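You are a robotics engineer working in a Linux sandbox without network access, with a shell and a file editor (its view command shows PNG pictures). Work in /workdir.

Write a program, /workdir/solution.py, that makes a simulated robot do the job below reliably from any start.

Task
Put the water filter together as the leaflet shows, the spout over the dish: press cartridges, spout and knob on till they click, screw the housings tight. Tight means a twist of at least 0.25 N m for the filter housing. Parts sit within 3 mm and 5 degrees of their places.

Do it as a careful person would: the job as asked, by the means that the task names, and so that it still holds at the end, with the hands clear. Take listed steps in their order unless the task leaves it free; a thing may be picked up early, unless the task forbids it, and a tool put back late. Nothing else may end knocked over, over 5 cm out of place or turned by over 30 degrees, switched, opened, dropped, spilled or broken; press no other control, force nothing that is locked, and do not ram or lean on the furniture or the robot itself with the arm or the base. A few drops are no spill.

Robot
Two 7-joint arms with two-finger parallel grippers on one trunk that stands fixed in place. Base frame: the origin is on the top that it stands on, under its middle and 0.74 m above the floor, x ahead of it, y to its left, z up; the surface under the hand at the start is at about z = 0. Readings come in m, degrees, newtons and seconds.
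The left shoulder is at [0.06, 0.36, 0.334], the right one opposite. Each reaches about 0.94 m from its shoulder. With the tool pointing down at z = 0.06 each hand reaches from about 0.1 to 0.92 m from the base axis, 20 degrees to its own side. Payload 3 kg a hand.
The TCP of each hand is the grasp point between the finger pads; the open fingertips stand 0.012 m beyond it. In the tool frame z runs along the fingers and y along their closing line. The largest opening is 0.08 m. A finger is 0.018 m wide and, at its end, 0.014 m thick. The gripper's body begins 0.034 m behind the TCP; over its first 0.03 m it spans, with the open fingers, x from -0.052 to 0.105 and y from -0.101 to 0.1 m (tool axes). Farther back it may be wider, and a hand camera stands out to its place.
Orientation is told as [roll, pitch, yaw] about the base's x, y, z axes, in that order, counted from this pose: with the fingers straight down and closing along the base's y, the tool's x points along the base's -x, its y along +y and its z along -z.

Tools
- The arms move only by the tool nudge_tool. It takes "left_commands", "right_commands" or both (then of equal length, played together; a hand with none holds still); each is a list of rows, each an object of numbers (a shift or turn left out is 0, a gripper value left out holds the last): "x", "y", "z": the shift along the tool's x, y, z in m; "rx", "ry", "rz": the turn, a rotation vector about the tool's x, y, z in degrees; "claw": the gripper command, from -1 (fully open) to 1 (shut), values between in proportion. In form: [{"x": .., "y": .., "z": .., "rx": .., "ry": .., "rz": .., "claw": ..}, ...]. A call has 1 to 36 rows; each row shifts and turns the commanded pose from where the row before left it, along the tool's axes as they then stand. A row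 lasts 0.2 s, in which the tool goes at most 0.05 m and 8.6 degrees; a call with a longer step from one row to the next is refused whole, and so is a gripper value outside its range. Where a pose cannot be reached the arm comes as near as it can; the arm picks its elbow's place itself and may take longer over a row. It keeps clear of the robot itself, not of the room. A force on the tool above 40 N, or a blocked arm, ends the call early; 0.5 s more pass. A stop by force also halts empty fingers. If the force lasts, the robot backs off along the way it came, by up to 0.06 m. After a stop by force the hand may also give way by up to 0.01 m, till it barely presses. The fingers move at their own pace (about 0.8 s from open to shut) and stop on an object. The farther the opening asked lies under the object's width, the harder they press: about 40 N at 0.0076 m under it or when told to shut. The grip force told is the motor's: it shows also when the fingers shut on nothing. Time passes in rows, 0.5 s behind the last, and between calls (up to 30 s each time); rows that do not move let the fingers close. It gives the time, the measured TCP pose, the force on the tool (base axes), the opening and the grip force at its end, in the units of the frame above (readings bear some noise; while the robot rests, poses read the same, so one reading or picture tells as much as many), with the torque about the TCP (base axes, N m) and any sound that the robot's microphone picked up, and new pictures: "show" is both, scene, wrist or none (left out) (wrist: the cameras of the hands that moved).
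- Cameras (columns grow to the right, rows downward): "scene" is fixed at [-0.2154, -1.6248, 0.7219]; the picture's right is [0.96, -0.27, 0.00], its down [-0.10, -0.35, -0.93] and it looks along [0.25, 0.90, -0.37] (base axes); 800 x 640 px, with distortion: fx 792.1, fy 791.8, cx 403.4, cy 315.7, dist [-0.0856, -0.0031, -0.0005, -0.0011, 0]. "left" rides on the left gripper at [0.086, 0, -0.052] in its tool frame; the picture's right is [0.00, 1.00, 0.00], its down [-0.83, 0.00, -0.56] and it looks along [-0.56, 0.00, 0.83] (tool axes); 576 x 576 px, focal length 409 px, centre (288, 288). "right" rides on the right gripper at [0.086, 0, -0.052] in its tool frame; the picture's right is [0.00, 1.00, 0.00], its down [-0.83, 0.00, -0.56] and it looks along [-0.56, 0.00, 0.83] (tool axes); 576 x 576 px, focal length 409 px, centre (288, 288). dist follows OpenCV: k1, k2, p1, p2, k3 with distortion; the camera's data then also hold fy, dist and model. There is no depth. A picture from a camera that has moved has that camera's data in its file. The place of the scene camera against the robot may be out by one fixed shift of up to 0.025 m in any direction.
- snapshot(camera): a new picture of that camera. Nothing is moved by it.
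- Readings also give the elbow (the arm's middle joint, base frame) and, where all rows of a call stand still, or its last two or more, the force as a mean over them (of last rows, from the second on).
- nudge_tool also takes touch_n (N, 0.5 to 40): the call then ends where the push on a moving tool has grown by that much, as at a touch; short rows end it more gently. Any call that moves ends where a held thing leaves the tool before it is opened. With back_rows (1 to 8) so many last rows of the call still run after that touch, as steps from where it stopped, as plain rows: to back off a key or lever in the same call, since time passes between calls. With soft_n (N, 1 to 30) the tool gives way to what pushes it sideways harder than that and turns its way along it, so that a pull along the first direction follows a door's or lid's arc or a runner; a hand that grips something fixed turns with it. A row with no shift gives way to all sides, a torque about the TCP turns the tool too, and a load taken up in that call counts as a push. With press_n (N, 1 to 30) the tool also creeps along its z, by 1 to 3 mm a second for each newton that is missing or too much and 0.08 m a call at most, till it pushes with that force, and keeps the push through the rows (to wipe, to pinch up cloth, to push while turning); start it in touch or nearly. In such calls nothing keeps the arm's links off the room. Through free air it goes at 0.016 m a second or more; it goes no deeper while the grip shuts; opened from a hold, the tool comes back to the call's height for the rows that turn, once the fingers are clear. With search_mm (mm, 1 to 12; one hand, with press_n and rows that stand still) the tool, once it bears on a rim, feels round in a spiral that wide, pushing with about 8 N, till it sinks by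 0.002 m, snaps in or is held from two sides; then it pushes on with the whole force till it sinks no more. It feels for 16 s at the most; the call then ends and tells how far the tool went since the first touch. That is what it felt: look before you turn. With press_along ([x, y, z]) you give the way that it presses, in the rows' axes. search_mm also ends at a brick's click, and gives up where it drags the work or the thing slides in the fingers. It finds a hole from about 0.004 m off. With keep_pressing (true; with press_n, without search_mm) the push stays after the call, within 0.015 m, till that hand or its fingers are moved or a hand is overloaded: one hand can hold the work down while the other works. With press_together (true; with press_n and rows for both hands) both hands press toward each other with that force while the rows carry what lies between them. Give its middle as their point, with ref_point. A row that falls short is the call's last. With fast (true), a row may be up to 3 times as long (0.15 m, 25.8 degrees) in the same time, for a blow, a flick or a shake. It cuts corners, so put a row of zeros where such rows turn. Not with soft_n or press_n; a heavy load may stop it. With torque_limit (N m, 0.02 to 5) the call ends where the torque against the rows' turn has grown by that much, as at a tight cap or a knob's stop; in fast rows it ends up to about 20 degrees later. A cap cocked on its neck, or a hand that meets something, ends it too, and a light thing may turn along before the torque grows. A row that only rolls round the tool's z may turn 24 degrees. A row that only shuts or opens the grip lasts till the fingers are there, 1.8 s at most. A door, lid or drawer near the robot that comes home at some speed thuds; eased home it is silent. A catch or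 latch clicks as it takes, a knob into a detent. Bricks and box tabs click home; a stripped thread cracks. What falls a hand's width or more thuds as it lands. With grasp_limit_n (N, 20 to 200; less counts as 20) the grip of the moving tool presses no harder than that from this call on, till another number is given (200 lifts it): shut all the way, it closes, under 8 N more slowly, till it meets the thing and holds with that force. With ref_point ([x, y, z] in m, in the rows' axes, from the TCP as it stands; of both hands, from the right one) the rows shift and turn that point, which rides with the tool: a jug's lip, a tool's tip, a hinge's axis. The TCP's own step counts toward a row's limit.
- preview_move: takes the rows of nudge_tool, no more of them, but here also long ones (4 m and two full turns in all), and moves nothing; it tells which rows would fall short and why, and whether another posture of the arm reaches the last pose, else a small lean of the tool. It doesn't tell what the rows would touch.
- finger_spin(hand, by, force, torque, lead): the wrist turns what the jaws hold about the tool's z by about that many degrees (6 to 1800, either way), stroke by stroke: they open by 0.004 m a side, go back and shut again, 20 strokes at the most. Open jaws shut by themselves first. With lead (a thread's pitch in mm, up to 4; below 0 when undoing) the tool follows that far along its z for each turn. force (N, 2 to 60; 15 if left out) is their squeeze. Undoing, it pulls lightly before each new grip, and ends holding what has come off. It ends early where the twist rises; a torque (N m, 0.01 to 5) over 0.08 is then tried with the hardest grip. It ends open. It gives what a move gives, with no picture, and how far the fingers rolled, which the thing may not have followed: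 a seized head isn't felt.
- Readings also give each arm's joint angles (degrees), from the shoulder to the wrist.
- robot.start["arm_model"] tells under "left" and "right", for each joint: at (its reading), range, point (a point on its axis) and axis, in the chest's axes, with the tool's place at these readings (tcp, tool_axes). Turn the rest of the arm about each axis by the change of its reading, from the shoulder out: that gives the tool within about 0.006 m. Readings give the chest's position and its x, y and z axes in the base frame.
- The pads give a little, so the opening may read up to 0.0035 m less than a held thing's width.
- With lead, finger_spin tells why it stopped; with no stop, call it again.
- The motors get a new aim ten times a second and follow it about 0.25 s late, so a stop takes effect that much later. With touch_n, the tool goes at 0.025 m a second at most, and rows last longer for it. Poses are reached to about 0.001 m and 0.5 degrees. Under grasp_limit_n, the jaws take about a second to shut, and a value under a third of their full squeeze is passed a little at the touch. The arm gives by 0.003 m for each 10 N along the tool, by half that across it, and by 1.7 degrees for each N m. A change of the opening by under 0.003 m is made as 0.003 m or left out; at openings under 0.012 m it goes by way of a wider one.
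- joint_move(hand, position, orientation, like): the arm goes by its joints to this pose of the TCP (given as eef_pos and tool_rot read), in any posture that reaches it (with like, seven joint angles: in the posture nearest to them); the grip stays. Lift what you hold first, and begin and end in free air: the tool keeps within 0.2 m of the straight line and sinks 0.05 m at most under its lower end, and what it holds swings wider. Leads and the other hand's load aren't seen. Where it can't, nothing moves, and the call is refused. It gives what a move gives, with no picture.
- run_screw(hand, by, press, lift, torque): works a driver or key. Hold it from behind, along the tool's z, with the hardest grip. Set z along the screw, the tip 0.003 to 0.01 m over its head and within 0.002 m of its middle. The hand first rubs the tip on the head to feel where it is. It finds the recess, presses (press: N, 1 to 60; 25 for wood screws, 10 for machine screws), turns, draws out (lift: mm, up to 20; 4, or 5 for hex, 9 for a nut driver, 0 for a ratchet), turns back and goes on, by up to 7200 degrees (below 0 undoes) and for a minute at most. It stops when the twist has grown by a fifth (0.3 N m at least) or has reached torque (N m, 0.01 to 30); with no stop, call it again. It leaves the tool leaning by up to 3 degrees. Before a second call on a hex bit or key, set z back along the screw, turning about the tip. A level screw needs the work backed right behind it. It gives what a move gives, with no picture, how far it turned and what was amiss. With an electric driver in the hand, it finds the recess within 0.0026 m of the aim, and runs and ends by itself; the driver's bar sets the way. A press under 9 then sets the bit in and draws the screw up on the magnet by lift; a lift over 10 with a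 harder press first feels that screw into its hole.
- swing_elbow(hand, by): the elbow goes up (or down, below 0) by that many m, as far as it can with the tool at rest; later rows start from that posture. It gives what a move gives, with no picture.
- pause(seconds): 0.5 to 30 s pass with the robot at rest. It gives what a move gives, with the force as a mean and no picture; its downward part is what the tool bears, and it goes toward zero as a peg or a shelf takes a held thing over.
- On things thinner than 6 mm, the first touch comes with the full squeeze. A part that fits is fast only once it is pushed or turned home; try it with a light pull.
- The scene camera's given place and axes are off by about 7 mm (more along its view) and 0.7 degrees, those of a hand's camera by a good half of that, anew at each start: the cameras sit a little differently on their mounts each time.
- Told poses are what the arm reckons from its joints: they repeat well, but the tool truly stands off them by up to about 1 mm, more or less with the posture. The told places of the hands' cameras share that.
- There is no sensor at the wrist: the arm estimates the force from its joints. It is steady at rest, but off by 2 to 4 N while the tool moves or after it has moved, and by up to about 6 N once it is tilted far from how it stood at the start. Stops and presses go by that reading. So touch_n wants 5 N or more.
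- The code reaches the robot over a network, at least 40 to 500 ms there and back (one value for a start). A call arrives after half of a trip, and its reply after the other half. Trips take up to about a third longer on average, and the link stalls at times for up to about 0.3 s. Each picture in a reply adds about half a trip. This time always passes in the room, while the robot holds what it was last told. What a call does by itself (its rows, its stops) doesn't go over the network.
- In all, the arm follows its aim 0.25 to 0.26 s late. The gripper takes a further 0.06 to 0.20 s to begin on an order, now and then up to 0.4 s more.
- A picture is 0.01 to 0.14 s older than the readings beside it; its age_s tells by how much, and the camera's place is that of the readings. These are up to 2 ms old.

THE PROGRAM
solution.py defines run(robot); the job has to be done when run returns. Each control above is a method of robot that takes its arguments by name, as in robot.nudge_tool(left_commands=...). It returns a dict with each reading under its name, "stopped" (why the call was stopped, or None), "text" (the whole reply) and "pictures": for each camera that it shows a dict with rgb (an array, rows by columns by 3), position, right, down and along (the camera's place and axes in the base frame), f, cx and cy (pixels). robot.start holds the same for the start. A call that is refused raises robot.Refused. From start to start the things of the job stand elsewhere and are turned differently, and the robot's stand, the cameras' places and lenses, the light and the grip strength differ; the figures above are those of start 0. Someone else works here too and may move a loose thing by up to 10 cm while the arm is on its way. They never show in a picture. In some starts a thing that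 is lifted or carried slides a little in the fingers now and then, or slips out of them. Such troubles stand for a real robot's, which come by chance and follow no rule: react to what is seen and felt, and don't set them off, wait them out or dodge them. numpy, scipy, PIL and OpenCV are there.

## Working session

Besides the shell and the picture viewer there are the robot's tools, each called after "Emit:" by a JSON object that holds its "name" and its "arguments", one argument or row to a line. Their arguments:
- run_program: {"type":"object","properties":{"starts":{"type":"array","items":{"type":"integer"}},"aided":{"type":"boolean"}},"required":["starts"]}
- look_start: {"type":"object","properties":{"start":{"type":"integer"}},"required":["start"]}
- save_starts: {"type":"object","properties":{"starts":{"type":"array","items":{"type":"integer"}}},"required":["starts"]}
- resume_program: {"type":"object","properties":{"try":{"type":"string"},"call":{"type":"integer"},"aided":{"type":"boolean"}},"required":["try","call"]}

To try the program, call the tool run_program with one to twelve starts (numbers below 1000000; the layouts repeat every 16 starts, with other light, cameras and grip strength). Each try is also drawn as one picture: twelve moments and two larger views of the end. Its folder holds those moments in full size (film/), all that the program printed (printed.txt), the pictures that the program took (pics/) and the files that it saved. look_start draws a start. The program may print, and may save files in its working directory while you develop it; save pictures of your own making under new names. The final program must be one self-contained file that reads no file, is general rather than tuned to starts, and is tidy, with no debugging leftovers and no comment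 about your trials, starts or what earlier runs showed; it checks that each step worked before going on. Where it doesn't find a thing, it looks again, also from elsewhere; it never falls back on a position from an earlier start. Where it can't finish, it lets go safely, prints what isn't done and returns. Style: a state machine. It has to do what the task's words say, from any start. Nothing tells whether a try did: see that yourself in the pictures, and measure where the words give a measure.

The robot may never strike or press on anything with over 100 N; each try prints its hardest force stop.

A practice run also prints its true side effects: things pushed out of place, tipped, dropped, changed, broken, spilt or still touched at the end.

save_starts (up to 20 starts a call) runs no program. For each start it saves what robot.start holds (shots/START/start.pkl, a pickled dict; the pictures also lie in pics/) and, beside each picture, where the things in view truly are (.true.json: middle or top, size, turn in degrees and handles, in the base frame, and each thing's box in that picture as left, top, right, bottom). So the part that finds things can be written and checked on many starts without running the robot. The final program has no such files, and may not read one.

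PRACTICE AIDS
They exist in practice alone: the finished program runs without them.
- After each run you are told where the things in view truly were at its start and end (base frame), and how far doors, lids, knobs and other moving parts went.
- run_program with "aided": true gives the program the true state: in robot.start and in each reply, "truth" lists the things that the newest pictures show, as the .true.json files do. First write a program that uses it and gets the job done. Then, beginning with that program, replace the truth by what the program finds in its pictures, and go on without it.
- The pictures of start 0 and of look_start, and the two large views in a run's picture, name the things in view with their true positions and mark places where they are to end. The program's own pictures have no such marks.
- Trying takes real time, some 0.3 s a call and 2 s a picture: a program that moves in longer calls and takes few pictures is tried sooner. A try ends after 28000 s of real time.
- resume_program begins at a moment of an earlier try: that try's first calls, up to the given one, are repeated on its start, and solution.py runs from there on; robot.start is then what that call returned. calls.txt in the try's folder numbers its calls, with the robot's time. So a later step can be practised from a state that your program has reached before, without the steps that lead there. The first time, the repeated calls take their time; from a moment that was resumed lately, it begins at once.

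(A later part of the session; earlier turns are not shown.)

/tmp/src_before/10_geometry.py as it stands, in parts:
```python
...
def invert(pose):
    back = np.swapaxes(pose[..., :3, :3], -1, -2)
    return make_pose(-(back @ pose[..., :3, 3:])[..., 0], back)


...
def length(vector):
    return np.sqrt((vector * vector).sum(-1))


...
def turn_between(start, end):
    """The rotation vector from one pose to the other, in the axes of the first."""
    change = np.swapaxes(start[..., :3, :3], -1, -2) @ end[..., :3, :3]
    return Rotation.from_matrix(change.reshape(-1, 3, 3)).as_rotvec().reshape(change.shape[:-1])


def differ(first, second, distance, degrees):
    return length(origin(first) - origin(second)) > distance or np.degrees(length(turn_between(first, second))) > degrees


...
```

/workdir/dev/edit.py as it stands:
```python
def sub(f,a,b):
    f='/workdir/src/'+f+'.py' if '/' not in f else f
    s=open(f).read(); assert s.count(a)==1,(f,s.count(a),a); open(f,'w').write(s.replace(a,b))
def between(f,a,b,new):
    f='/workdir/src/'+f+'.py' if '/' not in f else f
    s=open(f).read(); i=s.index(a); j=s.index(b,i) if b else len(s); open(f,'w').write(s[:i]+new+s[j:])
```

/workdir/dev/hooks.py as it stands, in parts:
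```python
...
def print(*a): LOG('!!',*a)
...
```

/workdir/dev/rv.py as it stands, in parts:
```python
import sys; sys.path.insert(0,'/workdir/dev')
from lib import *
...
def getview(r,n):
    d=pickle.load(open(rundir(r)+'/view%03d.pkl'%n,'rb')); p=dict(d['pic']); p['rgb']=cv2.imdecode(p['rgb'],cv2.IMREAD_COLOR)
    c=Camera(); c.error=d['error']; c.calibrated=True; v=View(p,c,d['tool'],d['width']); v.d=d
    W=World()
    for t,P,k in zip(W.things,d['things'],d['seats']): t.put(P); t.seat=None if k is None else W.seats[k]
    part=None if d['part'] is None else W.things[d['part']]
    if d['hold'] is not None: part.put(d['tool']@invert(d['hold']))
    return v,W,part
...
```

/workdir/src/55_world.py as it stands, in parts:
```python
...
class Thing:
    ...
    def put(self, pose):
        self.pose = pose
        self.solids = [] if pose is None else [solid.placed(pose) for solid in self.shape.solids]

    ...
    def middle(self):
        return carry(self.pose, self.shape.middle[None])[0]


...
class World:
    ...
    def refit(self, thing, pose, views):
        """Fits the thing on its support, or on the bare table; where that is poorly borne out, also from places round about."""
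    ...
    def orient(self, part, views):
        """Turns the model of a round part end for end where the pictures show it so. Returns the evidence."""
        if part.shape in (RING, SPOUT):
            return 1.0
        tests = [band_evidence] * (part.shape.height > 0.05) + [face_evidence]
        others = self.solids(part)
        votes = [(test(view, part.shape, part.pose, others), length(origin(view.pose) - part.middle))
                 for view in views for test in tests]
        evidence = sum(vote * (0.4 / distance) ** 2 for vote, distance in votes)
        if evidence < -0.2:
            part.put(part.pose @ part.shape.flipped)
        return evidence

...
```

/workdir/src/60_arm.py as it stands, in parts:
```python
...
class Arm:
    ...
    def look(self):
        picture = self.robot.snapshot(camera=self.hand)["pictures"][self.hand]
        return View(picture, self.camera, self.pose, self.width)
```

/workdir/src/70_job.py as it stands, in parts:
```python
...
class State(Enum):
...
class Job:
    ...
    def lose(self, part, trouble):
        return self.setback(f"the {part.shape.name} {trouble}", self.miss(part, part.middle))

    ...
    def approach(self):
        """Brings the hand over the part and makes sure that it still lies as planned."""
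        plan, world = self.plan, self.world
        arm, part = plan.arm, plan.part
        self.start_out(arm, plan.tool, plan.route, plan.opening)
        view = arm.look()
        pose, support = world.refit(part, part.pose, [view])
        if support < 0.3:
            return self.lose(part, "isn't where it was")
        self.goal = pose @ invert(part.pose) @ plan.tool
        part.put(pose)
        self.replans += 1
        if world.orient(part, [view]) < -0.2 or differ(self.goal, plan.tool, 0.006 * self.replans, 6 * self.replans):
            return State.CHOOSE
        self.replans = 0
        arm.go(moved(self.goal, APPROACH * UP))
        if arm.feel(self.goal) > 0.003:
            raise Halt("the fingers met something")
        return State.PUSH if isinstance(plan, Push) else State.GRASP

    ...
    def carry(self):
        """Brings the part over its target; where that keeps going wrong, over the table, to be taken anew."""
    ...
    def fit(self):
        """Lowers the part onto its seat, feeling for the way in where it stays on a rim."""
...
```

```bash
cd /workdir && cat src/66_planning.py
```

```text
# ---------------------------------------------------------------------------
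# Planning what to move next, with which hand and where to.
# ---------------------------------------------------------------------------
AWKWARD = 6.5
STRADDLE = 0.05
HEADINGS = turn(2, np.arange(0, 360, 15))


@dataclass
class Target:
    """The poses at which a part may be let go, their costs, and from how far above it is lowered."""
    places: np.ndarray
    costs: np.ndarray
    hover: float
    seat: Seat = None


@dataclass
class Transfer:
    arm: Arm
    part: Thing
    tool: np.ndarray
    grip: Grip
    opening: float
    target: Target
    route: Route


@dataclass
class Push:
    arm: Arm
    part: Thing
    tool: np.ndarray
    offset: np.ndarray
    route: Route
    opening: float = 0.0


@dataclass
class Tamp:
    arm: Arm
    part: Thing
    tool: np.ndarray
    seat: Seat
    route: Route
    opening: float = STRADDLE


def upright(pose):
    return pose[2, 2] > 0.8


def grip_frames(part):
    """The poses of the part that its grips may refer to. A leaning ring is taken at its high side, where the fingers level it."""
    if part.shape is SPOUT:
        return part.pose[None]
    frames = respun(part.pose) @ HEADINGS
    if part.shape is not RING or not 0.5 < part.pose[2, 2] < 0.985:
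        return frames
    walls = frames @ shift(0, *RING_WALL)
    walls = walls[np.argsort(-walls[:, 2, 3])[:3]]
    return make_pose(origin(walls) - 0.001 * UP, spin(2, np.arctan2(-walls[:, 0, 1], walls[:, 1, 1]))[:, :3, :3]) @ invert(shift(0, *RING_WALL))


def slid(part, offset):
    """Where a push leaves the part. The spout swings round to trail behind its hook."""
    if part.shape is not SPOUT:
        return moved(part.pose, offset)
    loop, angle = origin(part.pose @ SPOUT.loop), np.angle(complex(*part.pose[:2, 2]) / complex(*offset[:2]))
    swing = 2 * math.atan(math.tan(angle / 2) * math.exp(-length(offset) / 0.11)) - angle
    return moved(spin(2, swing) @ moved(part.pose, -loop), loop + offset)


def in_the_hook(part, tools):
    """The tools with their shut fingertips in the spout's hook, just above the table, and a cost for each."""
    tools = moved(tools, origin(part.pose @ SPOUT.loop) * [1, 1, 0] - origin(backed(tools, -0.008)))
    return moved(tools, (0.0015 - tips_height(tools, 0))[:, None] * UP), 0


def behind(part, way, tools):
    """The tools with their shut fingertips near the middle of a cylinder's rear end, and a cost for each."""
    tools = moved(tools, part.middle - origin(backed(tools, -0.008)))
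    balls = carry_balls(tools, hand_balls(0))
    axis = part.pose[:3, 2] * np.sign(part.pose[:3, 2] @ way)
    ahead = (balls[..., :3] - part.middle) @ axis
    off_axis = balls[..., :3] - part.middle - ahead[..., None] * axis
    hollow = part.shape is HOUSING and part.pose[:3, 2] @ way > 0
    meets = np.abs(length(off_axis) - part.shape.radius * hollow) < balls[..., 3] / 2 + (0.003 if hollow else part.shape.radius)
    ahead = np.where(meets, ahead + balls[..., 3], -1)
    first = ahead > ahead.max(1, keepdims=True) - 0.001
    off_centre = length((off_axis * first[..., None]).sum(1) / first.sum(1)[:, None] * [1, 1, 0.3])
    return moved(tools, -(part.shape.height / 2 + 0.006 + np.maximum(ahead.max(1), 0))[:, None] * axis), 150 * off_centre


def release_width(grip):
    return min(grip.width + (0.01 if grip.fits else 0.024), 0.08)


def tightness(balls, tools, solids, offsets):
    """A cost for how closely the hand passes the solids at these poses, and shifted from them; infinite on contact."""
    costs = np.zeros(len(tools))
    for offset in offsets:
        live = np.flatnonzero(np.isfinite(costs))
        gaps = clearance(solids, carry_balls(offset(tools[live]), balls), 0.015)
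        costs[live] += np.where(gaps.min(-1, initial=1) > 0.0003, 0.04 * ((1 - gaps / 0.015) ** 2).sum(-1), np.inf)
    return costs


def from_above(top):
    return [lambda tools, rise=rise: moved(tools, rise * UP) for rise in (0, 0.012, top / 2, top)]


def backing_off():
    return [lambda tools, distance=distance: backed(tools, distance) for distance in (0, 0.02, RETREAT)]


def arm_costs(arm, tools, costs, solids, most=100):
    """Adds the strain of the best clear posture to the lowest costs; the others become infinite."""
    reach = length(origin(backed(tools, 0.207)) - arm.chain.shoulder)
    costs = np.where((reach > 0.18) & (reach < 0.8) & ~near_body(tools), costs, np.inf)
    best = np.argsort(costs + 4 * np.maximum(np.abs(reach - 0.52) - 0.15, 0))[:min(most, np.isfinite(costs).sum())]
    total = np.full(len(tools), np.inf)
    if len(best):
        postures = arm.chain.solve(tools[best], 30)
        strains = arm.chain.strain(postures)
        usable = np.isfinite(strains) & (strains <= np.sort(strains, 1)[:, 15:16])
        usable[usable] = clearance(solids, arm.link_balls(postures[usable])).min(-1) > 0
        strains = np.where(usable, strains, np.inf)
        easiest = np.argsort(strains, 1)[:, :3]
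        postures = np.nan_to_num(np.take_along_axis(postures, easiest[..., None], 1))
        entries = moved(tools[best], APPROACH * UP)
        way_out = np.stack([tools[best], entries, in_the_open(entries, 0)], 1)[:, None]
        strains = np.maximum(np.take_along_axis(strains, easiest, 1), arm.chain.strain(arm.chain.follow(postures, way_out)).max(-1))
        total[best] = costs[best] + strains.min(1)
    return total


def cheapest(costs, count):
    return np.argsort(costs)[:min(count, np.isfinite(costs).sum())]


class Planner:
    def __init__(self, world, arms):
        self.world, self.arms = world, arms
        self.failures, self.dice = [], np.random.default_rng(0)

    def solids(self, *without):
        return self.world.solids(*without) + self.world.bounds()

    def note_failure(self, arm, tool):
        self.failures.append((arm, tool))

    def bad_luck(self, arm, tools):
        """A cost for poses like those that have gone wrong."""
        costs = np.zeros(len(tools))
        for failed_arm, failed in self.failures:
            if failed_arm is arm:
                costs += 2 * ((length(origin(tools) - origin(failed)) < 0.02) & (length(turn_between(failed, tools)) < 0.4))
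        return np.where(costs > 5, np.inf, costs)

    def effort(self, arm, tools):
        return self.bad_luck(arm, tools) + 0.4 * arm.parked + 0.1 * length(turn_between(arm.pose, tools))

    def route(self, arm, entry, end, balls, solids, start=None, posture=None, loaded=False):
        start, posture = (arm.pose, arm.posture) if start is None else (start, posture)
        best = find_route(arm, start, posture, entry, end, balls, solids)
        if best is None or not loaded and best.cost > 3:
            hop = find_hop(arm, start, posture, entry, end, balls, solids)
            if hop is not None and (best is None or hop.cost < best.cost):
                hop.cost += 3 * loaded
                return hop
        return best

    def way_home(self, arm):
        """The route to where the arm waits; from a tight spot, by way of a pose nearby that has one. Or None."""
        balls, solids = hand_balls(arm.width), self.solids()
        route = None if arm.stuck else self.route(arm, arm.park, arm.park, balls, solids)
        if route:
            return route
        steps = self.dice.uniform(-1, 1, (150, 6)) * [0.12, 0.12, 0.05, 0.5, 0.5, 0.5] + [0, 0, 0.05, 0, 0, 0]
        paths = np.array([[moved(arm.pose @ small_motion(share * step * [0, 0, 0, 1, 1, 1]), share * step[:3])
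                           for share in np.arange(1, 9) / 8] for step in steps])
        margin = min(clearance(solids, carry_balls(arm.pose, balls)).min(), 0) - 0.002
        postures, costs = follow_clear(arm, arm.posture, paths, balls, solids, margin)
        for i in np.flatnonzero(costs == 0)[:25]:
            route = self.route(arm, arm.park, arm.park, balls, solids, paths[i, -1], postures[i, -1])
            if route:
                return replace(route, legs=[paths[i]] + route.legs)
        return None

    def ways_to(self, arms, tools, costs, rise, width, solids):
        """Yields an arm, a pose and the route to so far above it, the best first."""
        options = [(cost, arm, tool) for arm in arms for cost, tool in zip(arm_costs(
            arm, tools, costs + self.effort(arm, tools), solids), tools) if np.isfinite(cost)]
        for _, arm, tool in sorted(options, key=lambda option: option[0])[:14]:
            route = self.route(arm, moved(tool, rise * UP), tool, hand_balls(width), solids)
            if route:
                yield arm, tool, route

    def viewpoint(self, arms, point, distance, leans, taken=()):
        """An arm, its pose and its route for a clear view of the point, from another side than the views already taken; or None."""
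        solids = self.solids()
        heading, lean, back = grid(np.arange(0, 360, 30), (0, 17, 34, 51, 68), (1, 1.35))
        rotations = turn(2, heading) @ turn(1, lean) @ TOOL_DOWN
        cameras = rotations @ Camera.MOUNT
        eyes = point - (back * distance)[:, None] * cameras[:, :3, 2]
        tools = moved(rotations, eyes - origin(cameras))
        hidden = [any(solid.hides(eye, point[None], 0.06)[0] for solid in solids) for eye in eyes]
        costs = 8.0 * np.array(hidden) + 4 * ~np.isin(lean, leans) + 4 * (back > 1)
        costs += 5 * tightness(hand_balls(0.08) + [0, 0, 0, 0.015], tools, solids, backing_off())
        for view in taken:
            costs += 4 * np.exp(-(length(turn_between(view.tool, tools)) / 1.0) ** 2)
        return next(self.ways_to(arms, tools, costs, 0, 0.08, solids), None)

    # Where a part may go.

    def spots(self, part, room, solids):
        """Free places on the table, spread out, the handiest first."""
        middle = origin(self.world.base.pose)
        points = np.stack(grid(np.arange(0.19, 0.62, 0.02), middle[1] + np.arange(-0.42, 0.53, 0.02), [0.015]), -1)
        solids = [solid for solid in solids if solid is not TABLE] + self.world.ghosts(None)
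        gaps = clearance(solids, np.insert(points, 3, 0, 1), 0.16)
        reach = np.min([length((points - arm.chain.shoulder)[:, :2]) for arm in self.arms], 0)
        costs = 2 * length(points - part.middle) + length(points - middle) + 25 * np.maximum(room + 0.04 - gaps, 0)
        costs = np.where((gaps > room) & (reach > 0.32) & (reach < 0.62), costs, np.inf)
        chosen = []
        while len(chosen) < 8 and np.isfinite(costs).any():
            i = costs.argmin()
            chosen.append((points[i] * [1, 1, 0], costs[i]))
            costs[length(points - points[i]) < 0.1] = np.inf
        return chosen

    def on_table(self, part, lies, room, solids):
        """The target of setting the part down in the open in one of these ways (pose, cost), best with its head to the robot."""
        spots = self.spots(part, room, solids)
        places = np.reshape([moved(HEADINGS @ lie, spot) for spot, _ in spots for lie, _ in lies], (-1, 4, 4))
        costs = np.repeat([cost + extra for _, cost in spots for _, extra in lies], len(HEADINGS))
        if part.shape is not SPOUT:
            shoulders = [0.06, 0, 0] + np.copysign([0, 0.36, 0], origin(places))
            costs = costs + 2 * np.maximum((places[:, :2, 2] * unit(origin(places) - shoulders)[:, :2]).sum(1) + 0.3, 0)
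        return Target(places, costs, 0.035)

    def fallbacks(self, part, solids):
        """For a part that can't be brought to its target: the open table, then the place that it came from."""
        yield self.on_table(part, [(UPRIGHT, 0)] + [(lie, 1) for lie, _ in part.shape.lies], 0.07, solids)
        yield Target(part.pose[None], np.zeros(1), 0.035)

    def at_seat(self, seat):
        pose = moved(self.world.seat_pose(seat), seat.let_go * UP)
        places = pose[None] if seat.shape is SPOUT else pose @ HEADINGS
        return Target(places, np.zeros(len(places)), seat.hover, seat)

    def taken(self, part, target, without):
        """Whether another loose part lies in the way down to the seat."""
        solids = [solid for other in self.world.loose() if other is not part and other not in without for solid in other.solids]
        poses = moved(target.places[0], np.linspace(-target.seat.let_go, target.hover, 8)[:, None] * UP)
        return clearance(solids, carry_balls(poses, part.shape.balls)).min() < 0

    # How to hold it at both ends.

    def picks(self, part, grips, solids):
        """The grips that the hand has room for, as arrays: grip's index, tool's pose, opening, cost."""
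        poses = grip_frames(part)
        lifted = carry_balls(moved(part.pose, np.arange(0.006, 0.06, 0.006)[:, None] * UP), part.shape.balls)
        free = clearance(solids, lifted).min() > -0.005 or self.world.stuck_on(part) is not None
        solids, rows = solids + part.solids * (part.shape is SPOUT), []
        for i, grip in enumerate(grips):
            tools = poses @ grip.tool
            usable = (tools[:, 2, 2] < 0.05) & free
            for extra, opening in zip((0, 0.6), grip.openings):
                live = np.flatnonzero(usable)
                costs = tightness(hand_balls(opening), tools[live], solids, from_above(APPROACH)) if len(live) else []
                rows += [(i, tools[k], opening, grip.cost + extra + cost + 3 * abs(tools[k, 2, 1]))
                         for k, cost in zip(live, costs) if np.isfinite(cost)]
                usable[live[np.isfinite(costs)]] = False
        return [np.array(column) for column in zip(*rows)]

    def placings(self, arm, part, hold, grip, target, solids):
        """The cost of each of the target's places for a part that is held so (the tool's pose in its frame)."""
        tools = target.places @ hold
        costs = target.costs + self.bad_luck(arm, tools) + np.where(tools[:, 2, 2] < 0.1, 0, np.inf)
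        costs += np.where(grip.stands | (target.places[:, 2, 2] < 0.8), 0, np.inf)
        costs += 8 * np.maximum(tools[:, 2, 2] + 0.5, 0) * (part.shape is not SPOUT)
        for width, offsets in ((grip.width, from_above(target.hover)), (release_width(grip), backing_off())):
            live = np.isfinite(costs)
            costs[live] += tightness(hand_balls(width), tools[live], solids, offsets)
        if target.seat and part.shape is HOUSING:
            costs += tightness(hand_balls(grip.width + 0.008), tools, solids, from_above(0.02)).max()
        return arm_costs(arm, tools, costs, solids)

    def carry_route(self, arm, part, hold, grip, target, costs, solids, start=None, posture=None):
        """The best place for the held part and the route there, or None."""
        tools = target.places @ hold
        balls = np.vstack([hand_balls(grip.width), carry_balls(invert(hold), part.shape.balls)])
        now = arm.pose if start is None else start
        costs = costs + 0.3 * length(turn_between(now, tools))
        found = []
        for i in cheapest(costs, 10):
            route = self.route(arm, moved(tools[i], target.hover * UP), tools[i], balls, solids, start, posture, True)
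            if route is not None:
                found.append((costs[i] + route.cost, target.places[i], route))
                if len(found) > 2 or found[-1][0] < 2 * costs[i] + 1:
                    break
        return min(found, key=lambda entry: entry[0])[1:] if found else None

    def transfer(self, part, target, without, routed=True, limit=np.inf):
        """The best way to bring the part to the target, or None. Unless routed, tells only whether there is room."""
        solids = self.solids(part, *without)
        grips = [grip for grip in GRIPS[part.shape] if grip.fits or not target.seat]
        picks = self.picks(part, grips, solids)
        if not picks or not len(target.places) or target.seat and self.taken(part, target, without):
            return None
        indices, tools, openings, costs = picks
        placing, options = {}, []
        for arm in self.arms:
            fetching = arm_costs(arm, tools, costs + self.effort(arm, tools), solids, 250)
            usable = 0
            for i in dict.fromkeys(indices[cheapest(fetching, len(fetching))]):
                placing[arm, i] = self.placings(arm, part, grips[i].tool, grips[i], target, solids)
                if np.isfinite(placing[arm, i]).any():
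                    if not routed:
                        return True
                    options += [(fetching[k] + placing[arm, i].min() + 0.3 * rank, arm, k)
                                for rank, k in enumerate(cheapest(np.where(indices == i, fetching, np.inf), 5))]
                    usable += 1
                    if usable > 6:
                        break
        for _, arm, k in sorted((option for option in options if option[0] < limit), key=lambda option: option[0])[:20]:
            grip = grips[indices[k]]
            route = self.route(arm, moved(tools[k], APPROACH * UP), tools[k], hand_balls(openings[k]), solids + part.solids)
            if route is None:
                continue
            lifted = moved(tools[k], APPROACH * UP)
            posture = arm.chain.follow(route.posture, straight(tools[k], lifted, 3))[-1]
            if self.carry_route(arm, part, grip.tool, grip, target, placing[arm, indices[k]], solids, lifted, posture):
                return Transfer(arm, part, tools[k], grip, openings[k], target, route)
        return None

    # What can be done with a part.

    def tamp(self, ring, seat, without):
        """Presses down a ring that sticks round its neck, with one finger on its high side."""
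        solids = self.solids(ring, *without)
        tools = self.world.seat_pose(seat) @ HEADINGS @ shift(z=RING.height + 0.012) @ TOOL_DOWN
        costs = 4 * np.abs(tools[:, :2, 0] @ unit(ring.pose[:2, 2]))
        costs += tightness(hand_balls(STRADDLE + 0.002), tools, solids, from_above(APPROACH))
        for arm, tool, route in self.ways_to(self.arms, moved(tools, 0.028 * UP), costs, APPROACH, STRADDLE, solids):
            return Tamp(arm, ring, tool, seat, route)
        return None

    def advance(self, part, without=(), routed=True):
        """Fits an upright part; stands a lying one up; lays one down that stands on its head."""
        if part.shape is RING and self.world.stuck_on(part):
            return self.tamp(part, self.world.stuck_on(part), without)
        if upright(part.pose):
            plans = (self.transfer(part, self.at_seat(seat), without, routed) for seat in self.world.seats_for(part))
            return next((plan for plan in plans if plan), None)
        if part.pose[2, 2] < -0.8:
            lies = [(part.shape.lying, 0)] + [(part.shape.leaning(90 + lean), 2) for lean in (25, -25)]
        else:
            lies = [(UPRIGHT, 0)] + [(part.shape.leaning(lean), 2) for lean in (25, -25) if part.shape in (KNOB, DISH)]
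        target = self.on_table(part, lies, 0.065, self.solids(part, *without))
        return self.transfer(part, target, without, routed, np.inf if part.set_aside or part.shape is SPOUT else AWKWARD)

    def set_aside(self, part, without=(), routed=True):
        """Moves a part into the open, lying as it does."""
        if part.set_aside > 3:
            return None
        pose = part.pose if part.shape is SPOUT else respun(part.pose)
        lie = max((lie for lie, _ in part.shape.lies), key=lambda lie: lie[2, :3] @ pose[2, :3])
        room = 0.045 + (part.shape.radius if upright(part.pose) and part.shape is not SPOUT else part.shape.height / 2)
        return self.transfer(part, self.on_table(part, [(lie, 0)], room, self.solids(*without)), without, routed)

    def push(self, part, without=(), routed=True):
        """Slides a lying part with shut fingers till there is room to take it: a cylinder along its axis, the spout by its hook."""
        if part.shape.height < 0.05 or abs(part.pose[2, 2]) > 0.3 or part.set_aside > 6:
            return None
        solids, probe = self.solids(part, *without), Thing(part.shape)
        axis = unit(part.pose[:3, 2] * [1, 1, 0])
        if part.shape is SPOUT:
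            ways = [way for way in HEADINGS[::2, :3, 0] if way @ axis > -0.1]
        else:
            ways = [side * way for way in (axis, *self.world.base.pose[:3, :2].T) for side in (1, -1) if abs(way @ axis) > 0.8]
        for distance in np.arange(0.03, 0.3, 0.02):
            for way in list(ways):
                probe.put(slid(part, distance * way))
                ends = moved(np.stack([probe.pose, slid(part, (distance + 0.015) * way)]), 0.004 * UP)
                blocked = clearance(solids, carry_balls(ends, part.shape.balls)).min() < -0.004
                if blocked or probe.middle[0] < 0.08 or abs(probe.middle[1] - self.world.base.middle[1]) > 0.52:
                    ways = [other for other in ways if other is not way]
                elif self.can_take(probe, solids):
                    plan = self.pushing(part, way, distance + (0.025 if part.shape is SPOUT else 0.015), solids)
                    if plan:
                        return plan
                    ways = [other for other in ways if other is not way]
        return None

    def pushing(self, part, way, distance, solids):
        """The best way to slide the part so far."""
        lean, azimuth, roll = grid((0, 15, 30, 42, 52, 60), np.arange(0, 360, 22.5), np.arange(0, 360, 22.5))
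        tools = turn(2, np.degrees(math.atan2(way[1], way[0])) + azimuth) @ turn(1, lean) @ turn(2, roll) @ TOOL_DOWN
        tools = tools[(lean > 0) | (azimuth == 0)]
        tools, costs = in_the_hook(part, tools) if part.shape is SPOUT else behind(part, way, tools)
        along = [lambda tools, share=share: moved(tools, share * distance * way) for share in np.linspace(0.1, 1, 10)]
        costs += (tightness(hand_balls(0), tools, solids + part.solids, from_above(APPROACH))
                  + tightness(hand_balls(0), tools, solids, along) / 3 + 3 * (1 + tools[:, 2, 2]))
        for arm, tool, route in self.ways_to(self.arms, tools, costs, APPROACH, 0, solids + part.solids):
            if not follow_clear(arm, route.posture, line(tool, moved(tool, distance * way))[None], PALM, solids, 0)[1][0]:
                return Push(arm, part, tool, (distance + 0.006) * way, route)
        return None

    # Which of them comes next.

    def can_take(self, part, solids):
        picks = self.picks(part, GRIPS[part.shape], solids)
        return bool(picks) and any(np.isfinite(arm_costs(arm, picks[1], picks[3], solids)).any() for arm in self.arms)

    def shut_in(self, part):
        """Whether the parts that are fitted before it would leave the hands no room to take it."""
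        return not self.can_take(part, self.solids(*self.world.loose()) + self.world.ghosts(part))

    def in_the_way(self, part, action):
        """The fewest loose parts that must go before the action can be done; None if that wouldn't help."""
        others = sorted((other for other in self.world.loose() if other is not part),
                        key=lambda other: -length(other.middle - part.middle))
        if not action(part, others, False):
            return None
        for other in list(others):
            rest = [kept for kept in others if kept is not other]
            others = rest if action(part, rest, False) else others
        return others[::-1]

    def free_up(self, part, actions, depth=2):
        """The first of the actions that can be done, or else the first step toward making room for one."""
        for action in actions:
            plan = action(part)
            if not plan and depth:
                plans = (self.free_up(other, (self.set_aside, self.push), depth - 1)
                         for other in self.in_the_way(part, action) or [])
                plan = next((plan for plan in plans if plan), None)
            if plan:
                return plan
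        return None

    def next_plan(self):
        due = self.world.due()
        if due[0].shape is not RING:
            for part in self.world.loose():
                plan = self.shut_in(part) and self.free_up(part, (self.set_aside, self.push))
                if plan:
                    return plan
        due.sort(key=lambda part: (not upright(part.pose), length(part.middle - self.world.base.middle)))
        plans = itertools.chain((self.advance(part) for part in due),
                                (self.free_up(part, (self.advance, self.set_aside, self.push)) for part in due))
        return next((plan for plan in plans if plan), None)
```

```bash
cd /workdir && python3 - <<'P'
import sys; sys.path.insert(0,'dev')
from edit import *
sub('src/70_job.py','''        view = arm.look()
        pose, support = world.refit(part, part.pose, [view])
        if support < 0.3:
            return self.lose(part, "isn't where it was")
        self.goal = pose @ invert(part.pose) @ plan.tool
        part.put(pose)
        self.replans += 1
        if world.orient(part, [view]) < -0.2 or differ(self.goal, plan.tool, 0.006 * self.replans, 6 * self.replans):
            return State.CHOOSE
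''','''        view, planned = arm.look(), part.pose
        pose, support = world.refit(part, planned, [view])
        if support < 0.3 or self.replans > 3:
            self.replans = 0
            return self.lose(part, "isn't where it was")
        part.put(pose)
        world.orient(part, [view])
        self.goal = part.pose @ invert(planned) @ plan.tool
        self.replans += 1
        if differ(self.goal, plan.tool, 0.006 * self.replans, 6 * self.replans):
            return State.CHOOSE
''')
sub('src/55_world.py','''            part.put(part.pose @ part.shape.flipped)
''','''            part.put(self.fit(part, part.pose @ part.shape.flipped, views)[0])
''')
P
dev/build.sh; cat > /tmp/t.py <<'P'
import sys; sys.path.insert(0,'/workdir/dev')
from rv import *
for n in (86,87,90):
    v,W,part=getview('031_start38',n)
    c=lambda P: carry(P,part.shape.middle[None])[0]
    t=min(v.d['truth'],key=lambda t: length(np.array(t['centre'])-part.middle))['centre']
    p0=part.pose
    p,s=W.fit(part,part.pose,[v]); print('fit',(1000*(t-c(p))).round(1),s)
    p,s=W.refit(part,part.pose,[v]); print('refit',(1000*(t-c(p))).round(1),s,p[:3,2]@p0[:3,2])
    part.put(p); print(W.orient(part,[v]),(1000*(t-part.middle)).round(1),part.pose[:3,2]@p0[:3,2], np.degrees(length(turn_between(p0,part.pose))))
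P
python3 /tmp/t.py
```

```text
fit [ 1.  -1.1 -1.2] 0.7671656
refit [ 0.9 -3.4 -1.2] 0.9056301 -0.9999975854684883
-5.450205070809873 [ 0.9 -1.1 -1.2] 0.9999958431358535 0.1652040524909722
fit [ 0.8 -1.3 -1.2] 0.7408554
refit [ 0.9 -3.6 -1.2] 0.9290573 -0.999999638672917
-6.404501727291545 [ 0.8 -1.3 -1.2] 0.9999998054924001 0.035735998794627105
fit [ 0.9 -1.3 -1.2] 0.81294966
refit [ 1.  -3.6 -1.2] 0.9254317 -0.9999999678611886
-5.961051562689011 [ 0.9 -1.3 -1.2] 0.9999997419234086 0.041163467076117836
```

```bash
cd /workdir && cat src/20_kinematics.py src/30_solids.py src/50_finding.py src/62_routes.py
```

```text
# ---------------------------------------------------------------------------
# Kinematics of one arm.
# ---------------------------------------------------------------------------
class Chain:
    """Forward and inverse kinematics. Postures are seven joint angles in radians."""

    LINKS = [shift(a) @ turn(0, twist) @ shift(z=d) for a, d, twist in (
        (0, 0, 0), (0, 0, -90), (0, 0.316, 90), (0.0825, 0, 90), (-0.0825, 0.384, -90), (0, 0, 90), (0.088, 0, 90))]
    TOOL = shift(z=0.207) @ turn(2, 180)
    ZERO = np.radians([0, 0, 0, 0, 0, 180, 0])

    def __init__(self, model, chest):
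        self.shoulder = np.array(model["point"][0]) + chest
        side = np.sign(model["axis"][0][2])
        self.sign = np.array([side, 1, side, -1, side, -1, side])
        ends = self.posture(np.array(model["range"]).T)
        self.low, self.high = ends.min(0), ends.max(0)

    def posture(self, readings):
        return np.radians(readings) * self.sign + self.ZERO

    def readings(self, posture):
        return np.degrees((posture - self.ZERO) * self.sign)

    def frames(self, posture):
        """The poses of the seven links and of the tool."""
        joints = spin(2, posture)
        frames = [shift(*self.shoulder)]
        for i, link in enumerate(self.LINKS):
            frames.append(frames[-1] @ link @ joints[..., i, :, :])
        return np.stack(frames[1:] + [frames[-1] @ self.TOOL], -3)

    def tool(self, posture):
        return self.frames(posture)[..., -1, :, :]

    def slack(self, posture):
        """How far the joint that is nearest to its end stands from it, in degrees."""
        gap = np.minimum(posture - self.low, self.high - posture).min(-1)
        return np.degrees(np.nan_to_num(gap, nan=-1.0))

    def strain(self, posture):
        """Small for relaxed postures, infinite for those out of range."""
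        share = (2 * posture - self.low - self.high) / (self.high - self.low)
        strain = (share ** 2 * [1, 0.3, 2, 0.2, 1, 0.2, 0.3]).sum(-1)
        strain += 50 * (np.maximum(np.abs(share) - 0.8, 0) ** 2).sum(-1)
        strain += 20 * np.maximum(posture[..., 3] + 0.9, 0) ** 2 + 5 * np.maximum(np.abs(posture[..., 4]) - 1.6, 0) ** 2
        return np.where((self.slack(posture) > 3) & (posture[..., 3] < -0.6), strain, np.inf)

    def solve(self, pose, samples=40):
        """Postures that reach the pose, for evenly spaced angles of the last joint (nan where none)."""
        last = np.linspace(self.low[6], self.high[6], samples + 2)[1:-1]
        wrist = (pose @ invert(self.TOOL))[..., None, :, :] @ spin(2, -last) @ invert(self.LINKS[6])
        reach = np.einsum("...ji,...j->...i", wrist[..., :3, :3], self.shoulder - origin(wrist))
        upper, fore = complex(-0.0825, -0.316), complex(-0.0825, 0.384)
        with np.errstate(invalid="ignore"):
            cosine = (abs(upper) ** 2 + abs(fore) ** 2 - length(reach) ** 2) / (2 * abs(upper * fore))
            elbow = wrap(np.angle(upper / fore) + np.arccos(cosine))
            span = upper * np.exp(-1j * elbow) - fore
            roll = np.arcsin(reach[..., 2] / span.real)
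        postures = []
        for fifth in (roll, wrap(np.pi - roll)):
            sixth = np.arctan2(span.imag, span.real * np.cos(fifth)) - np.arctan2(reach[..., 1], reach[..., 0])
            lower = (self.LINKS[3] @ spin(2, elbow) @ self.LINKS[4] @ spin(2, fifth) @ self.LINKS[5] @ spin(2, sixth))
            ball = wrist[..., :3, :3] @ np.swapaxes(lower[..., :3, :3], -1, -2)
            for way in (1, -1):
                postures.append(np.stack(np.broadcast_arrays(
                    np.arctan2(way * ball[..., 1, 2], way * ball[..., 0, 2]),
                    way * np.arccos(np.clip(ball[..., 2, 2], -1, 1)),
                    np.arctan2(way * ball[..., 2, 1], -way * ball[..., 2, 0]),
                    elbow, fifth, sixth % (2 * np.pi), last), -1))
        return np.concatenate(postures, -2)

    def follow(self, posture, poses):
        """The postures along a row of poses when the joints move as little as they can (nan where they fail)."""
        trail = []
        for goal in np.moveaxis(poses, -3, 0):
            for _ in range(4):
                frames = self.frames(posture)
                tool, axes = frames[..., -1, :, :], frames[..., :7, :3, 2]
                twist = np.cross(tool[..., :3, :3], goal[..., :3, :3], axis=-2).sum(-1) / 2
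                error = np.concatenate([origin(goal) - origin(tool), twist], -1)
                levers = origin(tool)[..., None, :] - origin(frames)[..., :7, :]
                effect = np.concatenate([np.cross(axes, levers), axes], -1)
                square = np.swapaxes(effect, -1, -2) @ effect + 1e-5 * np.eye(6)
                posture = posture + np.clip((effect @ np.linalg.solve(square, error[..., None]))[..., 0], -0.4, 0.4)
                if not (length(error) > 0.02).any():
                    break
            trail.append(np.where(length(error)[..., None] < 0.03, posture, np.nan))
        return np.stack(trail, -2)
# ---------------------------------------------------------------------------
# Convex solids: what the hands keep clear of and what hides things in pictures.
# ---------------------------------------------------------------------------
class Solid:
    def __init__(self, corners, planes=None):
        self.corners = np.asarray(corners, float)
        if planes is None:
            planes = np.unique(ConvexHull(self.corners).equations.round(7), axis=0)
        self.planes = planes
        self.low, self.high = self.corners.min(0), self.corners.max(0)

    def placed(self, pose):
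        return Solid(carry(pose, self.corners), self.planes @ invert(pose))

    def distance(self, points):
        """Never more than the true distance; below zero inside."""
        return (points @ self.planes[:, :3].T + self.planes[:, 3]).max(-1)

    def hides(self, eye, points, slack=0.003):
        rays = points - eye
        rate = rays @ self.planes[:, :3].T
        crossing = -(self.planes[:, :3] @ eye + self.planes[:, 3]) / np.where(np.abs(rate) < 1e-12, 1e-12, rate)
        enters = np.where(rate < 0, crossing, 0).max(1)
        leaves = np.where(rate >= 0, crossing, np.inf).min(1)
        return (enters < leaves) & (enters < 1 - slack / length(rays))


def circle(x, y, z, radius, count=24):
    angle = np.arange(count) * 2 * np.pi / count
    return np.stack([x + radius * np.cos(angle), y + radius * np.sin(angle), np.full(count, float(z))], -1)


def box(xs, ys, zs):
    return Solid(list(itertools.product(xs, ys, zs)))


def post(x, y, bottom, top, radius, sides=16):
    return Solid(np.vstack([circle(x, y, z, radius, sides) for z in (bottom, top)]))


def rod(start, end, radius):
    along = unit(np.subtract(end, start))
    across = unit(np.cross(along, [0.1, 1.0, 0.0]))
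    section = circle(0, 0, 0, radius, 8) @ np.array([across, np.cross(along, across), along])
    return Solid(np.vstack([section + start, section + end]))


def clearance(solids, balls, limit=0.03):
    """The gap between the solids and each ball (x, y, z, radius), as far as it is under the limit."""
    flat = balls.reshape(-1, 4)
    gaps = np.full(len(flat), limit)
    lows, highs = (flat[:, :3] - flat[:, 3:] - limit).T.copy(), (flat[:, :3] + flat[:, 3:] + limit).T.copy()
    least, most = np.nanmin(lows, 1, initial=np.inf), np.nanmax(highs, 1, initial=-np.inf)
    for solid in solids:
        if (least > solid.high).any() or (most < solid.low).any():
            continue
        near = np.flatnonzero((lows[2] < solid.high[2]) & (lows[1] < solid.high[1]) & (highs[1] > solid.low[1]))
        near = near[(lows[0, near] < solid.high[0]) & (highs[0, near] > solid.low[0])]
        gaps[near] = np.minimum(gaps[near], solid.distance(flat[near, :3]) - flat[near, 3])
    return gaps.reshape(balls.shape[:-1])


def balls_at(xs, ys, zs, radius):
    return np.stack(grid(np.atleast_1d(xs), np.atleast_1d(ys), np.atleast_1d(zs), [radius]), -1)


def carry_balls(pose, balls):
    centres = carry(pose, balls[:, :3])
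    return np.concatenate([centres, np.broadcast_to(balls[:, 3:], centres.shape[:-1] + (1,))], -1)


FINGER = np.array([(x, y, z) for x in (-0.009, 0.009)
                   for y, z in ((0, 0.012), (0.014, 0.012), (0.015, -0.004), (0.027, -0.034), (0, -0.034))])


def fingers(width):
    """Both fingers as solids in the tool frame."""
    return [Solid((FINGER + [0, width / 2, 0]) * [1, side, 1]) for side in (1, -1)]
# ---------------------------------------------------------------------------
# Finding things.
# ---------------------------------------------------------------------------
def brightness(view, hidden):
    """How much brighter each pixel is than the table round it, as a logarithm."""
    grey = view.channel(GREY)
    table = np.where(hidden, np.median(grey[~hidden]) if not hidden.all() else 128, grey)
    small = cv2.resize(np.clip(table, 0, 255).astype(np.uint8), None, fx=0.125, fy=0.125, interpolation=cv2.INTER_AREA)
    window = 2 * int(np.clip(0.012 * view.focal / origin(view.pose)[2], 8, 30)) + 1
    around = cv2.medianBlur(np.pad(small, window, "reflect"), window)[window:-window, window:-window]
    return np.log((grey + 8) / (cv2.resize(around.astype(np.float32), grey.shape[::-1]) + 8))


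def cue_map(view, cue, hidden):
    """How much each pixel looks like a thing of the given look, from 0 to 1."""
    red, green, blue = np.moveaxis(view.balanced / (view.channel(GREY)[..., None] + 10), -1, 0)
    tint = np.maximum(np.maximum(red, green), blue) - np.minimum(np.minimum(red, green), blue)
    if cue == "red":
        return ramp(red - np.maximum(green, blue), 0.3, 0.6)
    if cue == "green":
        return ramp(green - np.maximum(red, blue), 0.12, 0.3)
    if cue == "blue":
        return ramp(blue - red, 0.25, 0.45) * ramp(blue - green, 0.05, 0.15)
    if cue == "wood":
        return ramp(green - blue, 0.12, 0.25) * ramp(red - green, 0.6, 0.45) * ramp(red - green, 0, 0.1)
    plain = ramp(tint, 0.4, 0.25)
    if cue == "white":
        return ramp(brightness(view, hidden), 0.15, 0.35) * plain
    if cue == "black":
        return ramp(brightness(view, hidden), -0.2, -0.5) * plain
    return view.channel(RIPPLE) / 100 * plain


class Search:
    """Looks for shapes over a part of the table, leaving out the pixels of solids that are known."""

    def __init__(self, views, solids, low, high, cell=0.003):
        self.views, self.cell = views, cell
        self.xs, self.ys = (np.arange(a, b, cell, dtype=np.float32) for a, b in zip(low, high))
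        self.hidden = [(view.paint(solids, 3) | view.finger_mask) > 0 for view in views]
        self.cues, self.layers = {}, {}

    def cue(self, name):
        if name not in self.cues:
            self.cues[name] = [cue_map(view, name, hidden).astype(np.float32)
                               for view, hidden in zip(self.views, self.hidden)]
        return self.cues[name]

    def layer(self, name, height):
        """A map of the level plane at that height: how well the views agree that the look is there."""
        if (name, height) not in self.layers:
            total = 0
            plane = np.array([[0, self.cell, self.xs[0]], [self.cell, 0, self.ys[0]], [0, 0, height], [0, 0, 1]])
            for view, image, hidden in zip(self.views, self.cue(name), self.hidden):
                lens = np.array([[view.focal, 0, view.centre[0]], [0, view.focal, view.centre[1]], [0, 0, 1]])
                warp = lens @ invert(view.pose)[:3] @ plane
                pair = cv2.warpPerspective(np.dstack([image * ~hidden, ~hidden]), warp, (len(self.ys), len(self.xs)),
                                           flags=cv2.INTER_LINEAR | cv2.WARP_INVERSE_MAP)
                depth = warp[2, 0] * np.arange(len(self.ys)) + warp[2, 1] * np.arange(len(self.xs))[:, None] + warp[2, 2]
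                total = total + pair * (depth > 0.03)[..., None]
            self.layers[name, height] = np.pad(total[..., 0] / (total[..., 1] + 0.1), self.border)
        return self.layers[name, height]

    @property
    def border(self):
        return int(0.36 / self.cell)

    def guesses(self, shape, lie, headings, count):
        """The best places for the shape lying this way, as (score, pose)."""
        inside, outside = shape.probes(lie)
        weights = np.repeat(np.float32([1 / len(inside), -1 / len(outside)]), [len(inside), len(outside)])
        points = np.vstack([inside, outside])
        layers = [self.layer(shape.cue, round(z / 0.008) * 0.008) for z in points[:, 2]]
        best = np.full((len(self.xs), len(self.ys)), -1, np.float32)
        best_heading = np.zeros_like(best)
        for heading in headings:
            score = np.zeros_like(best)
            cells = np.round(carry(turn(2, heading), points)[:, :2] / self.cell).astype(int) + self.border
            for layer, (i, j), weight in zip(layers, cells, weights):
                score += weight * layer[i:i + len(self.xs), j:j + len(self.ys)]
            best_heading[score > best] = heading
            best = np.maximum(best, score)
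        found = []
        for _ in range(count):
            i, j = np.unravel_index(best.argmax(), best.shape)
            found.append((float(best[i, j]), shift(float(self.xs[i]), float(self.ys[j])) @ turn(2, best_heading[i, j]) @ lie))
            cv2.circle(best, (int(j), int(i)), int(0.025 / self.cell), -1, -1)
        return found


def calibrate(views, base, solids):
    """Fits the base's pose and the cameras' errors to the base's edges. Returns the pose and the share borne out."""
    cameras = list({view.camera: None for view in views})
    rough = not all(camera.calibrated for camera in cameras)
    freedom = np.array([0.1, 0.1, 1e-5, 1e-5, 1e-5, 0.3] + ([0.005] * 3 + [0.01] * 3) * len(cameras))
    motion, start = np.zeros(len(freedom)), base
    for k, camera in enumerate(cameras, 1):
        motion[6 * k:6 * k + 6] = [*origin(camera.error), *turn_between(np.eye(4), camera.error)]
    for reach in (40, 40, 12, 5, 3, 2, 2) if rough else (10, 6, 4, 3, 2, 2):
        matrix = np.diag(1 / freedom ** 2)
        pull, borne, total = -matrix @ motion, 0, 0
        blockers = solids + [solid.placed(base) for solid in BASE.solids]
        for view in views:
            slip = best_slip(view, BASE, base, reach) if reach > 10 else np.zeros(2)
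            edges = find_edges(view, BASE, base, blockers, 4 if reach > 10 else reach, slip)
            if len(edges.points) < (110 if reach > 10 else 40):
                continue
            k = cameras.index(view.camera) + 1
            rows = np.zeros((len(edges.points), len(motion)))
            rows[:, :6], rows[:, 6 * k:6 * k + 6] = edges.rows(base), -edges.rows(view.pose)
            weights = edges.weights(reach) / (4 if reach <= 10 else 100)
            matrix += rows.T @ (rows * weights[:, None])
            pull += rows.T @ (edges.offsets * weights)
            borne, total = borne + (edges.found * (np.abs(edges.offsets) < 1.2)).sum(), total + len(edges.points)
        motion += np.linalg.solve(matrix, pull)
        base = start @ small_motion(motion[:6])
        for k, camera in enumerate(cameras, 1):
            camera.error = small_motion(motion[6 * k:6 * k + 6])
    for camera in cameras:
        camera.calibrated = True
    return base, borne / max(total, 100)
# ---------------------------------------------------------------------------
# Routes: up, round the shoulder and down again, as low as is safe.
# ---------------------------------------------------------------------------
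LEVELS = (0.0, 0.16, 0.24, 0.33, 0.43)
APPROACH, RETREAT = 0.06, 0.05


@dataclass
class Route:
    """Legs are rows of poses. A posture between two legs is taken by a move of the joints."""
    legs: list
    posture: np.ndarray
    cost: float
    hop: np.ndarray = None


def backed(tool, distance):
    return tool @ shift(z=-distance)


def raised(pose, level):
    return moved(pose, np.maximum(0.0, level - pose[..., 2, 3:]) * UP)


def in_the_open(pose, level):
    """The pose raised to the level, and drawn away from a shoulder that it is near and from the trunk."""
    wrist = (origin(pose) - 0.1 * pose[..., :3, 2]) * [1, 1, 0]
    away = wrist - [0.06, 0, 0] - np.copysign([0, 0.36, 0], wrist)
    aside = np.maximum(0.0, 0.3 - length(away))[..., None] * unit(unit(away) + [0.5, 0, 0])
    forward = np.maximum(0.0, 0.18 - length(wrist + aside))[..., None] * [1, 0, 0]
    return moved(raised(pose, level), aside + 2 * forward)


def heading_and_lean(pose):
    rotation = Rotation.from_matrix((pose @ TOOL_DOWN)[:3, :3])
    heading = 2 * math.atan2(*rotation.as_quat()[2:])
    return heading, (Rotation.from_rotvec(-heading * UP) * rotation).as_rotvec()


def arc(start, end, centre, swing, count):
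    """Poses that go round the centre while the tool's heading changes by the swing."""
    share = np.linspace(0, 1, count + 1)[1:]
    first, last = (complex(*(origin(pose) - centre)[:2]) for pose in (start, end))
    flat = (abs(first) + share * (abs(last) - abs(first))) * np.exp(1j * (np.angle(first) + share * np.angle(last / first)))
    (heading, lean), (_, last_lean) = heading_and_lean(start), heading_and_lean(end)
    leans = make_pose(np.zeros((count, 3)), Rotation.from_rotvec(lean + share[:, None] * (last_lean - lean)).as_matrix())
    return (shift(centre[0] + flat.real, centre[1] + flat.imag, start[2, 3] + share * (end[2, 3] - start[2, 3]))
            @ spin(2, heading + share * swing) @ leans @ TOOL_DOWN)


def straight(start, end, count):
    return moved(start, np.linspace(0, 1, count + 1)[1:, None] * (origin(end) - origin(start)))


def detours(pose):
    """The shifts that a way from this pose may begin with: none, or out from under the shoulders."""
    if pose[0, 3] > 0.3 or pose[2, 3] > 0.25:
        return [np.zeros(3)]
    ahead = unit([0.4, 0, 0] - origin(pose) * [1, 1, 0])
    return [distance * ahead + rise * UP for distance, rise in ((0, 0), (0.08, 0.015), (0.15, 0.03), (0.1, 0.12))]


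def way_up(pose, level, detour):
    """Eleven poses from this one up into the open."""
    corner = moved(pose, detour)
    return np.concatenate([[pose], straight(pose, corner, 3), straight(corner, in_the_open(corner, level), 7)])


def thinned(poses):
    """As few of the poses behind the first as the longest rows allow."""
    kept = [poses[0]]
    for before, pose, following in zip(poses, poses[1:], poses[2:]):
        bends = length(unit(origin(following) - origin(pose)) - unit(origin(pose) - origin(before))) > 0.3
        if bends or differ(kept[-1], following, 0.046, 8):
            kept.append(pose)
    return polyline(kept + [poses[-1]], 0.047, 8.2)


def follow_clear(arm, posture, paths, balls, solids, margins, wanted=-1.0):
    """Follows each path from the posture.

    Returns the postures and a cost: infinite where the arm leaves its range or comes
    nearer to the solids than the margins, else growing as it comes nearer than is wanted.
    """
    postures = arm.chain.follow(np.broadcast_to(posture, paths.shape[:-3] + (7,)), paths)
    slack = arm.chain.slack(postures).min(-1)
    good = (slack > min(3.0, arm.chain.slack(np.asarray(posture)).min() - 1)) & (postures[..., 3].max(-1) < -0.5)
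    good &= ~near_body(paths[:, 2:]).any(-1)
    costs = np.full(len(paths), np.inf)
    if good.any():
        gaps = clearance(solids, carry_balls(paths[good], balls)).min(-1)
        link_gaps = clearance(solids, arm.link_balls(postures[good])).min(-1)
        clear = (gaps > margins) & (link_gaps > np.minimum(link_gaps[:, :1] - 0.005, 0))
        costs[good] = np.where(clear, 60 * np.maximum(wanted - np.minimum(gaps, link_gaps), 0), np.inf).sum(-1)
    return postures, costs


def find_route(arm, start, posture, entry, end, balls, solids):
    """A way from the start to the entry from which the arm can go on straight to the end, or None."""
    shortest = wrap(heading_and_lean(entry)[0] - heading_and_lean(start)[0])
    first_gap = clearance(solids, carry_balls(start, balls)).min()
    levels = [level for level in LEVELS if level == 0 or level > min(start[2, 3], entry[2, 3])]
    onward = np.concatenate([straight(entry, end, 3), straight(end, backed(end, RETREAT), 2)])
    sidesteps = list(itertools.product(detours(start), detours(entry)))
    for group, swing in itertools.product(filter(None, (sidesteps[:1], sidesteps[1:])), (shortest, shortest - math.copysign(2 * np.pi, shortest))):
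        choices = [(level, *pair) for level in levels for pair in group]
        count = 3 + math.ceil(max(abs(swing) / 0.12, length(origin(entry) - origin(start)) / 0.025,
                                  length(turn_between(start, entry)) / 0.1))
        ends = [(way_up(start, level, out), way_up(entry, level, back)) for level, out, back in choices]
        paths = np.stack([np.concatenate([up[1:], arc(up[-1], down[-1], arm.chain.shoulder, swing, count), down[-2::-1], onward])
                          for up, down in ends])
        margins = np.repeat([min(first_gap, 0) - 0.002, 0.002, 0, -1], [10, count, 10, 5])
        postures, costs = follow_clear(arm, posture, paths, balls, solids, margins, np.repeat([-1, 0.02, -1], [10, count, 15]))
        costs += arm.chain.strain(postures[:, -5:]).max(1) + 0.15 * abs(swing)
        costs += [2 * (level + length(out) + length(back)) for level, out, back in choices]
        best = costs.argmin()
        if np.isfinite(costs[best]):
            return Route([thinned(np.concatenate([[start], paths[best, :-5]]))], postures[best, -3], costs[best])
    return None


def find_hop(arm, start, posture, entry, end, balls, solids):
    """A way that takes the best posture for the end high above the table, or None."""
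    first_gap = clearance(solids, carry_balls(start, balls)).min()
    ups = np.stack([way_up(start, level, detour) for level in LEVELS[:2:-1] for detour in detours(start)])
    rises, blocked = follow_clear(arm, posture, ups[:, 1:], balls, solids, min(first_gap, 0) - 0.002)
    if blocked.all():
        return None
    up, risen = ups[blocked.argmin()], rises[blocked.argmin(), -1]
    postures = arm.chain.solve(end)
    clear = clearance(solids, arm.link_balls(np.nan_to_num(postures))).min(-1) > 0
    strains = np.where(clear, arm.chain.strain(postures), np.inf)
    best = np.argsort(strains)[:min(12, np.isfinite(strains).sum())]
    for detour in detours(entry) if len(best) else ():
        down = way_up(entry, LEVELS[-1], detour)
        back = np.concatenate([[end, backed(end, RETREAT), end], straight(end, entry, 3), down[1:]])
        tops, blocked = follow_clear(arm, postures[best], np.stack([back] * len(best)), balls, solids, np.repeat([-1, 0], [6, 10]))
        for i in np.flatnonzero(blocked == 0):
            swing = np.linspace(risen, tops[i, -1], 24)
            tools = arm.chain.tool(swing)
            gaps = clearance(solids, np.concatenate([carry_balls(tools, balls), arm.link_balls(swing)[:, 4:]], 1))
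            if gaps.min() > 0.025 and not near_body(tools).any():
                return Route([thinned(up), thinned(down[::-1])], postures[best[i]], strains[best[i]] + 2.0, tops[i, -1])
    return None
```

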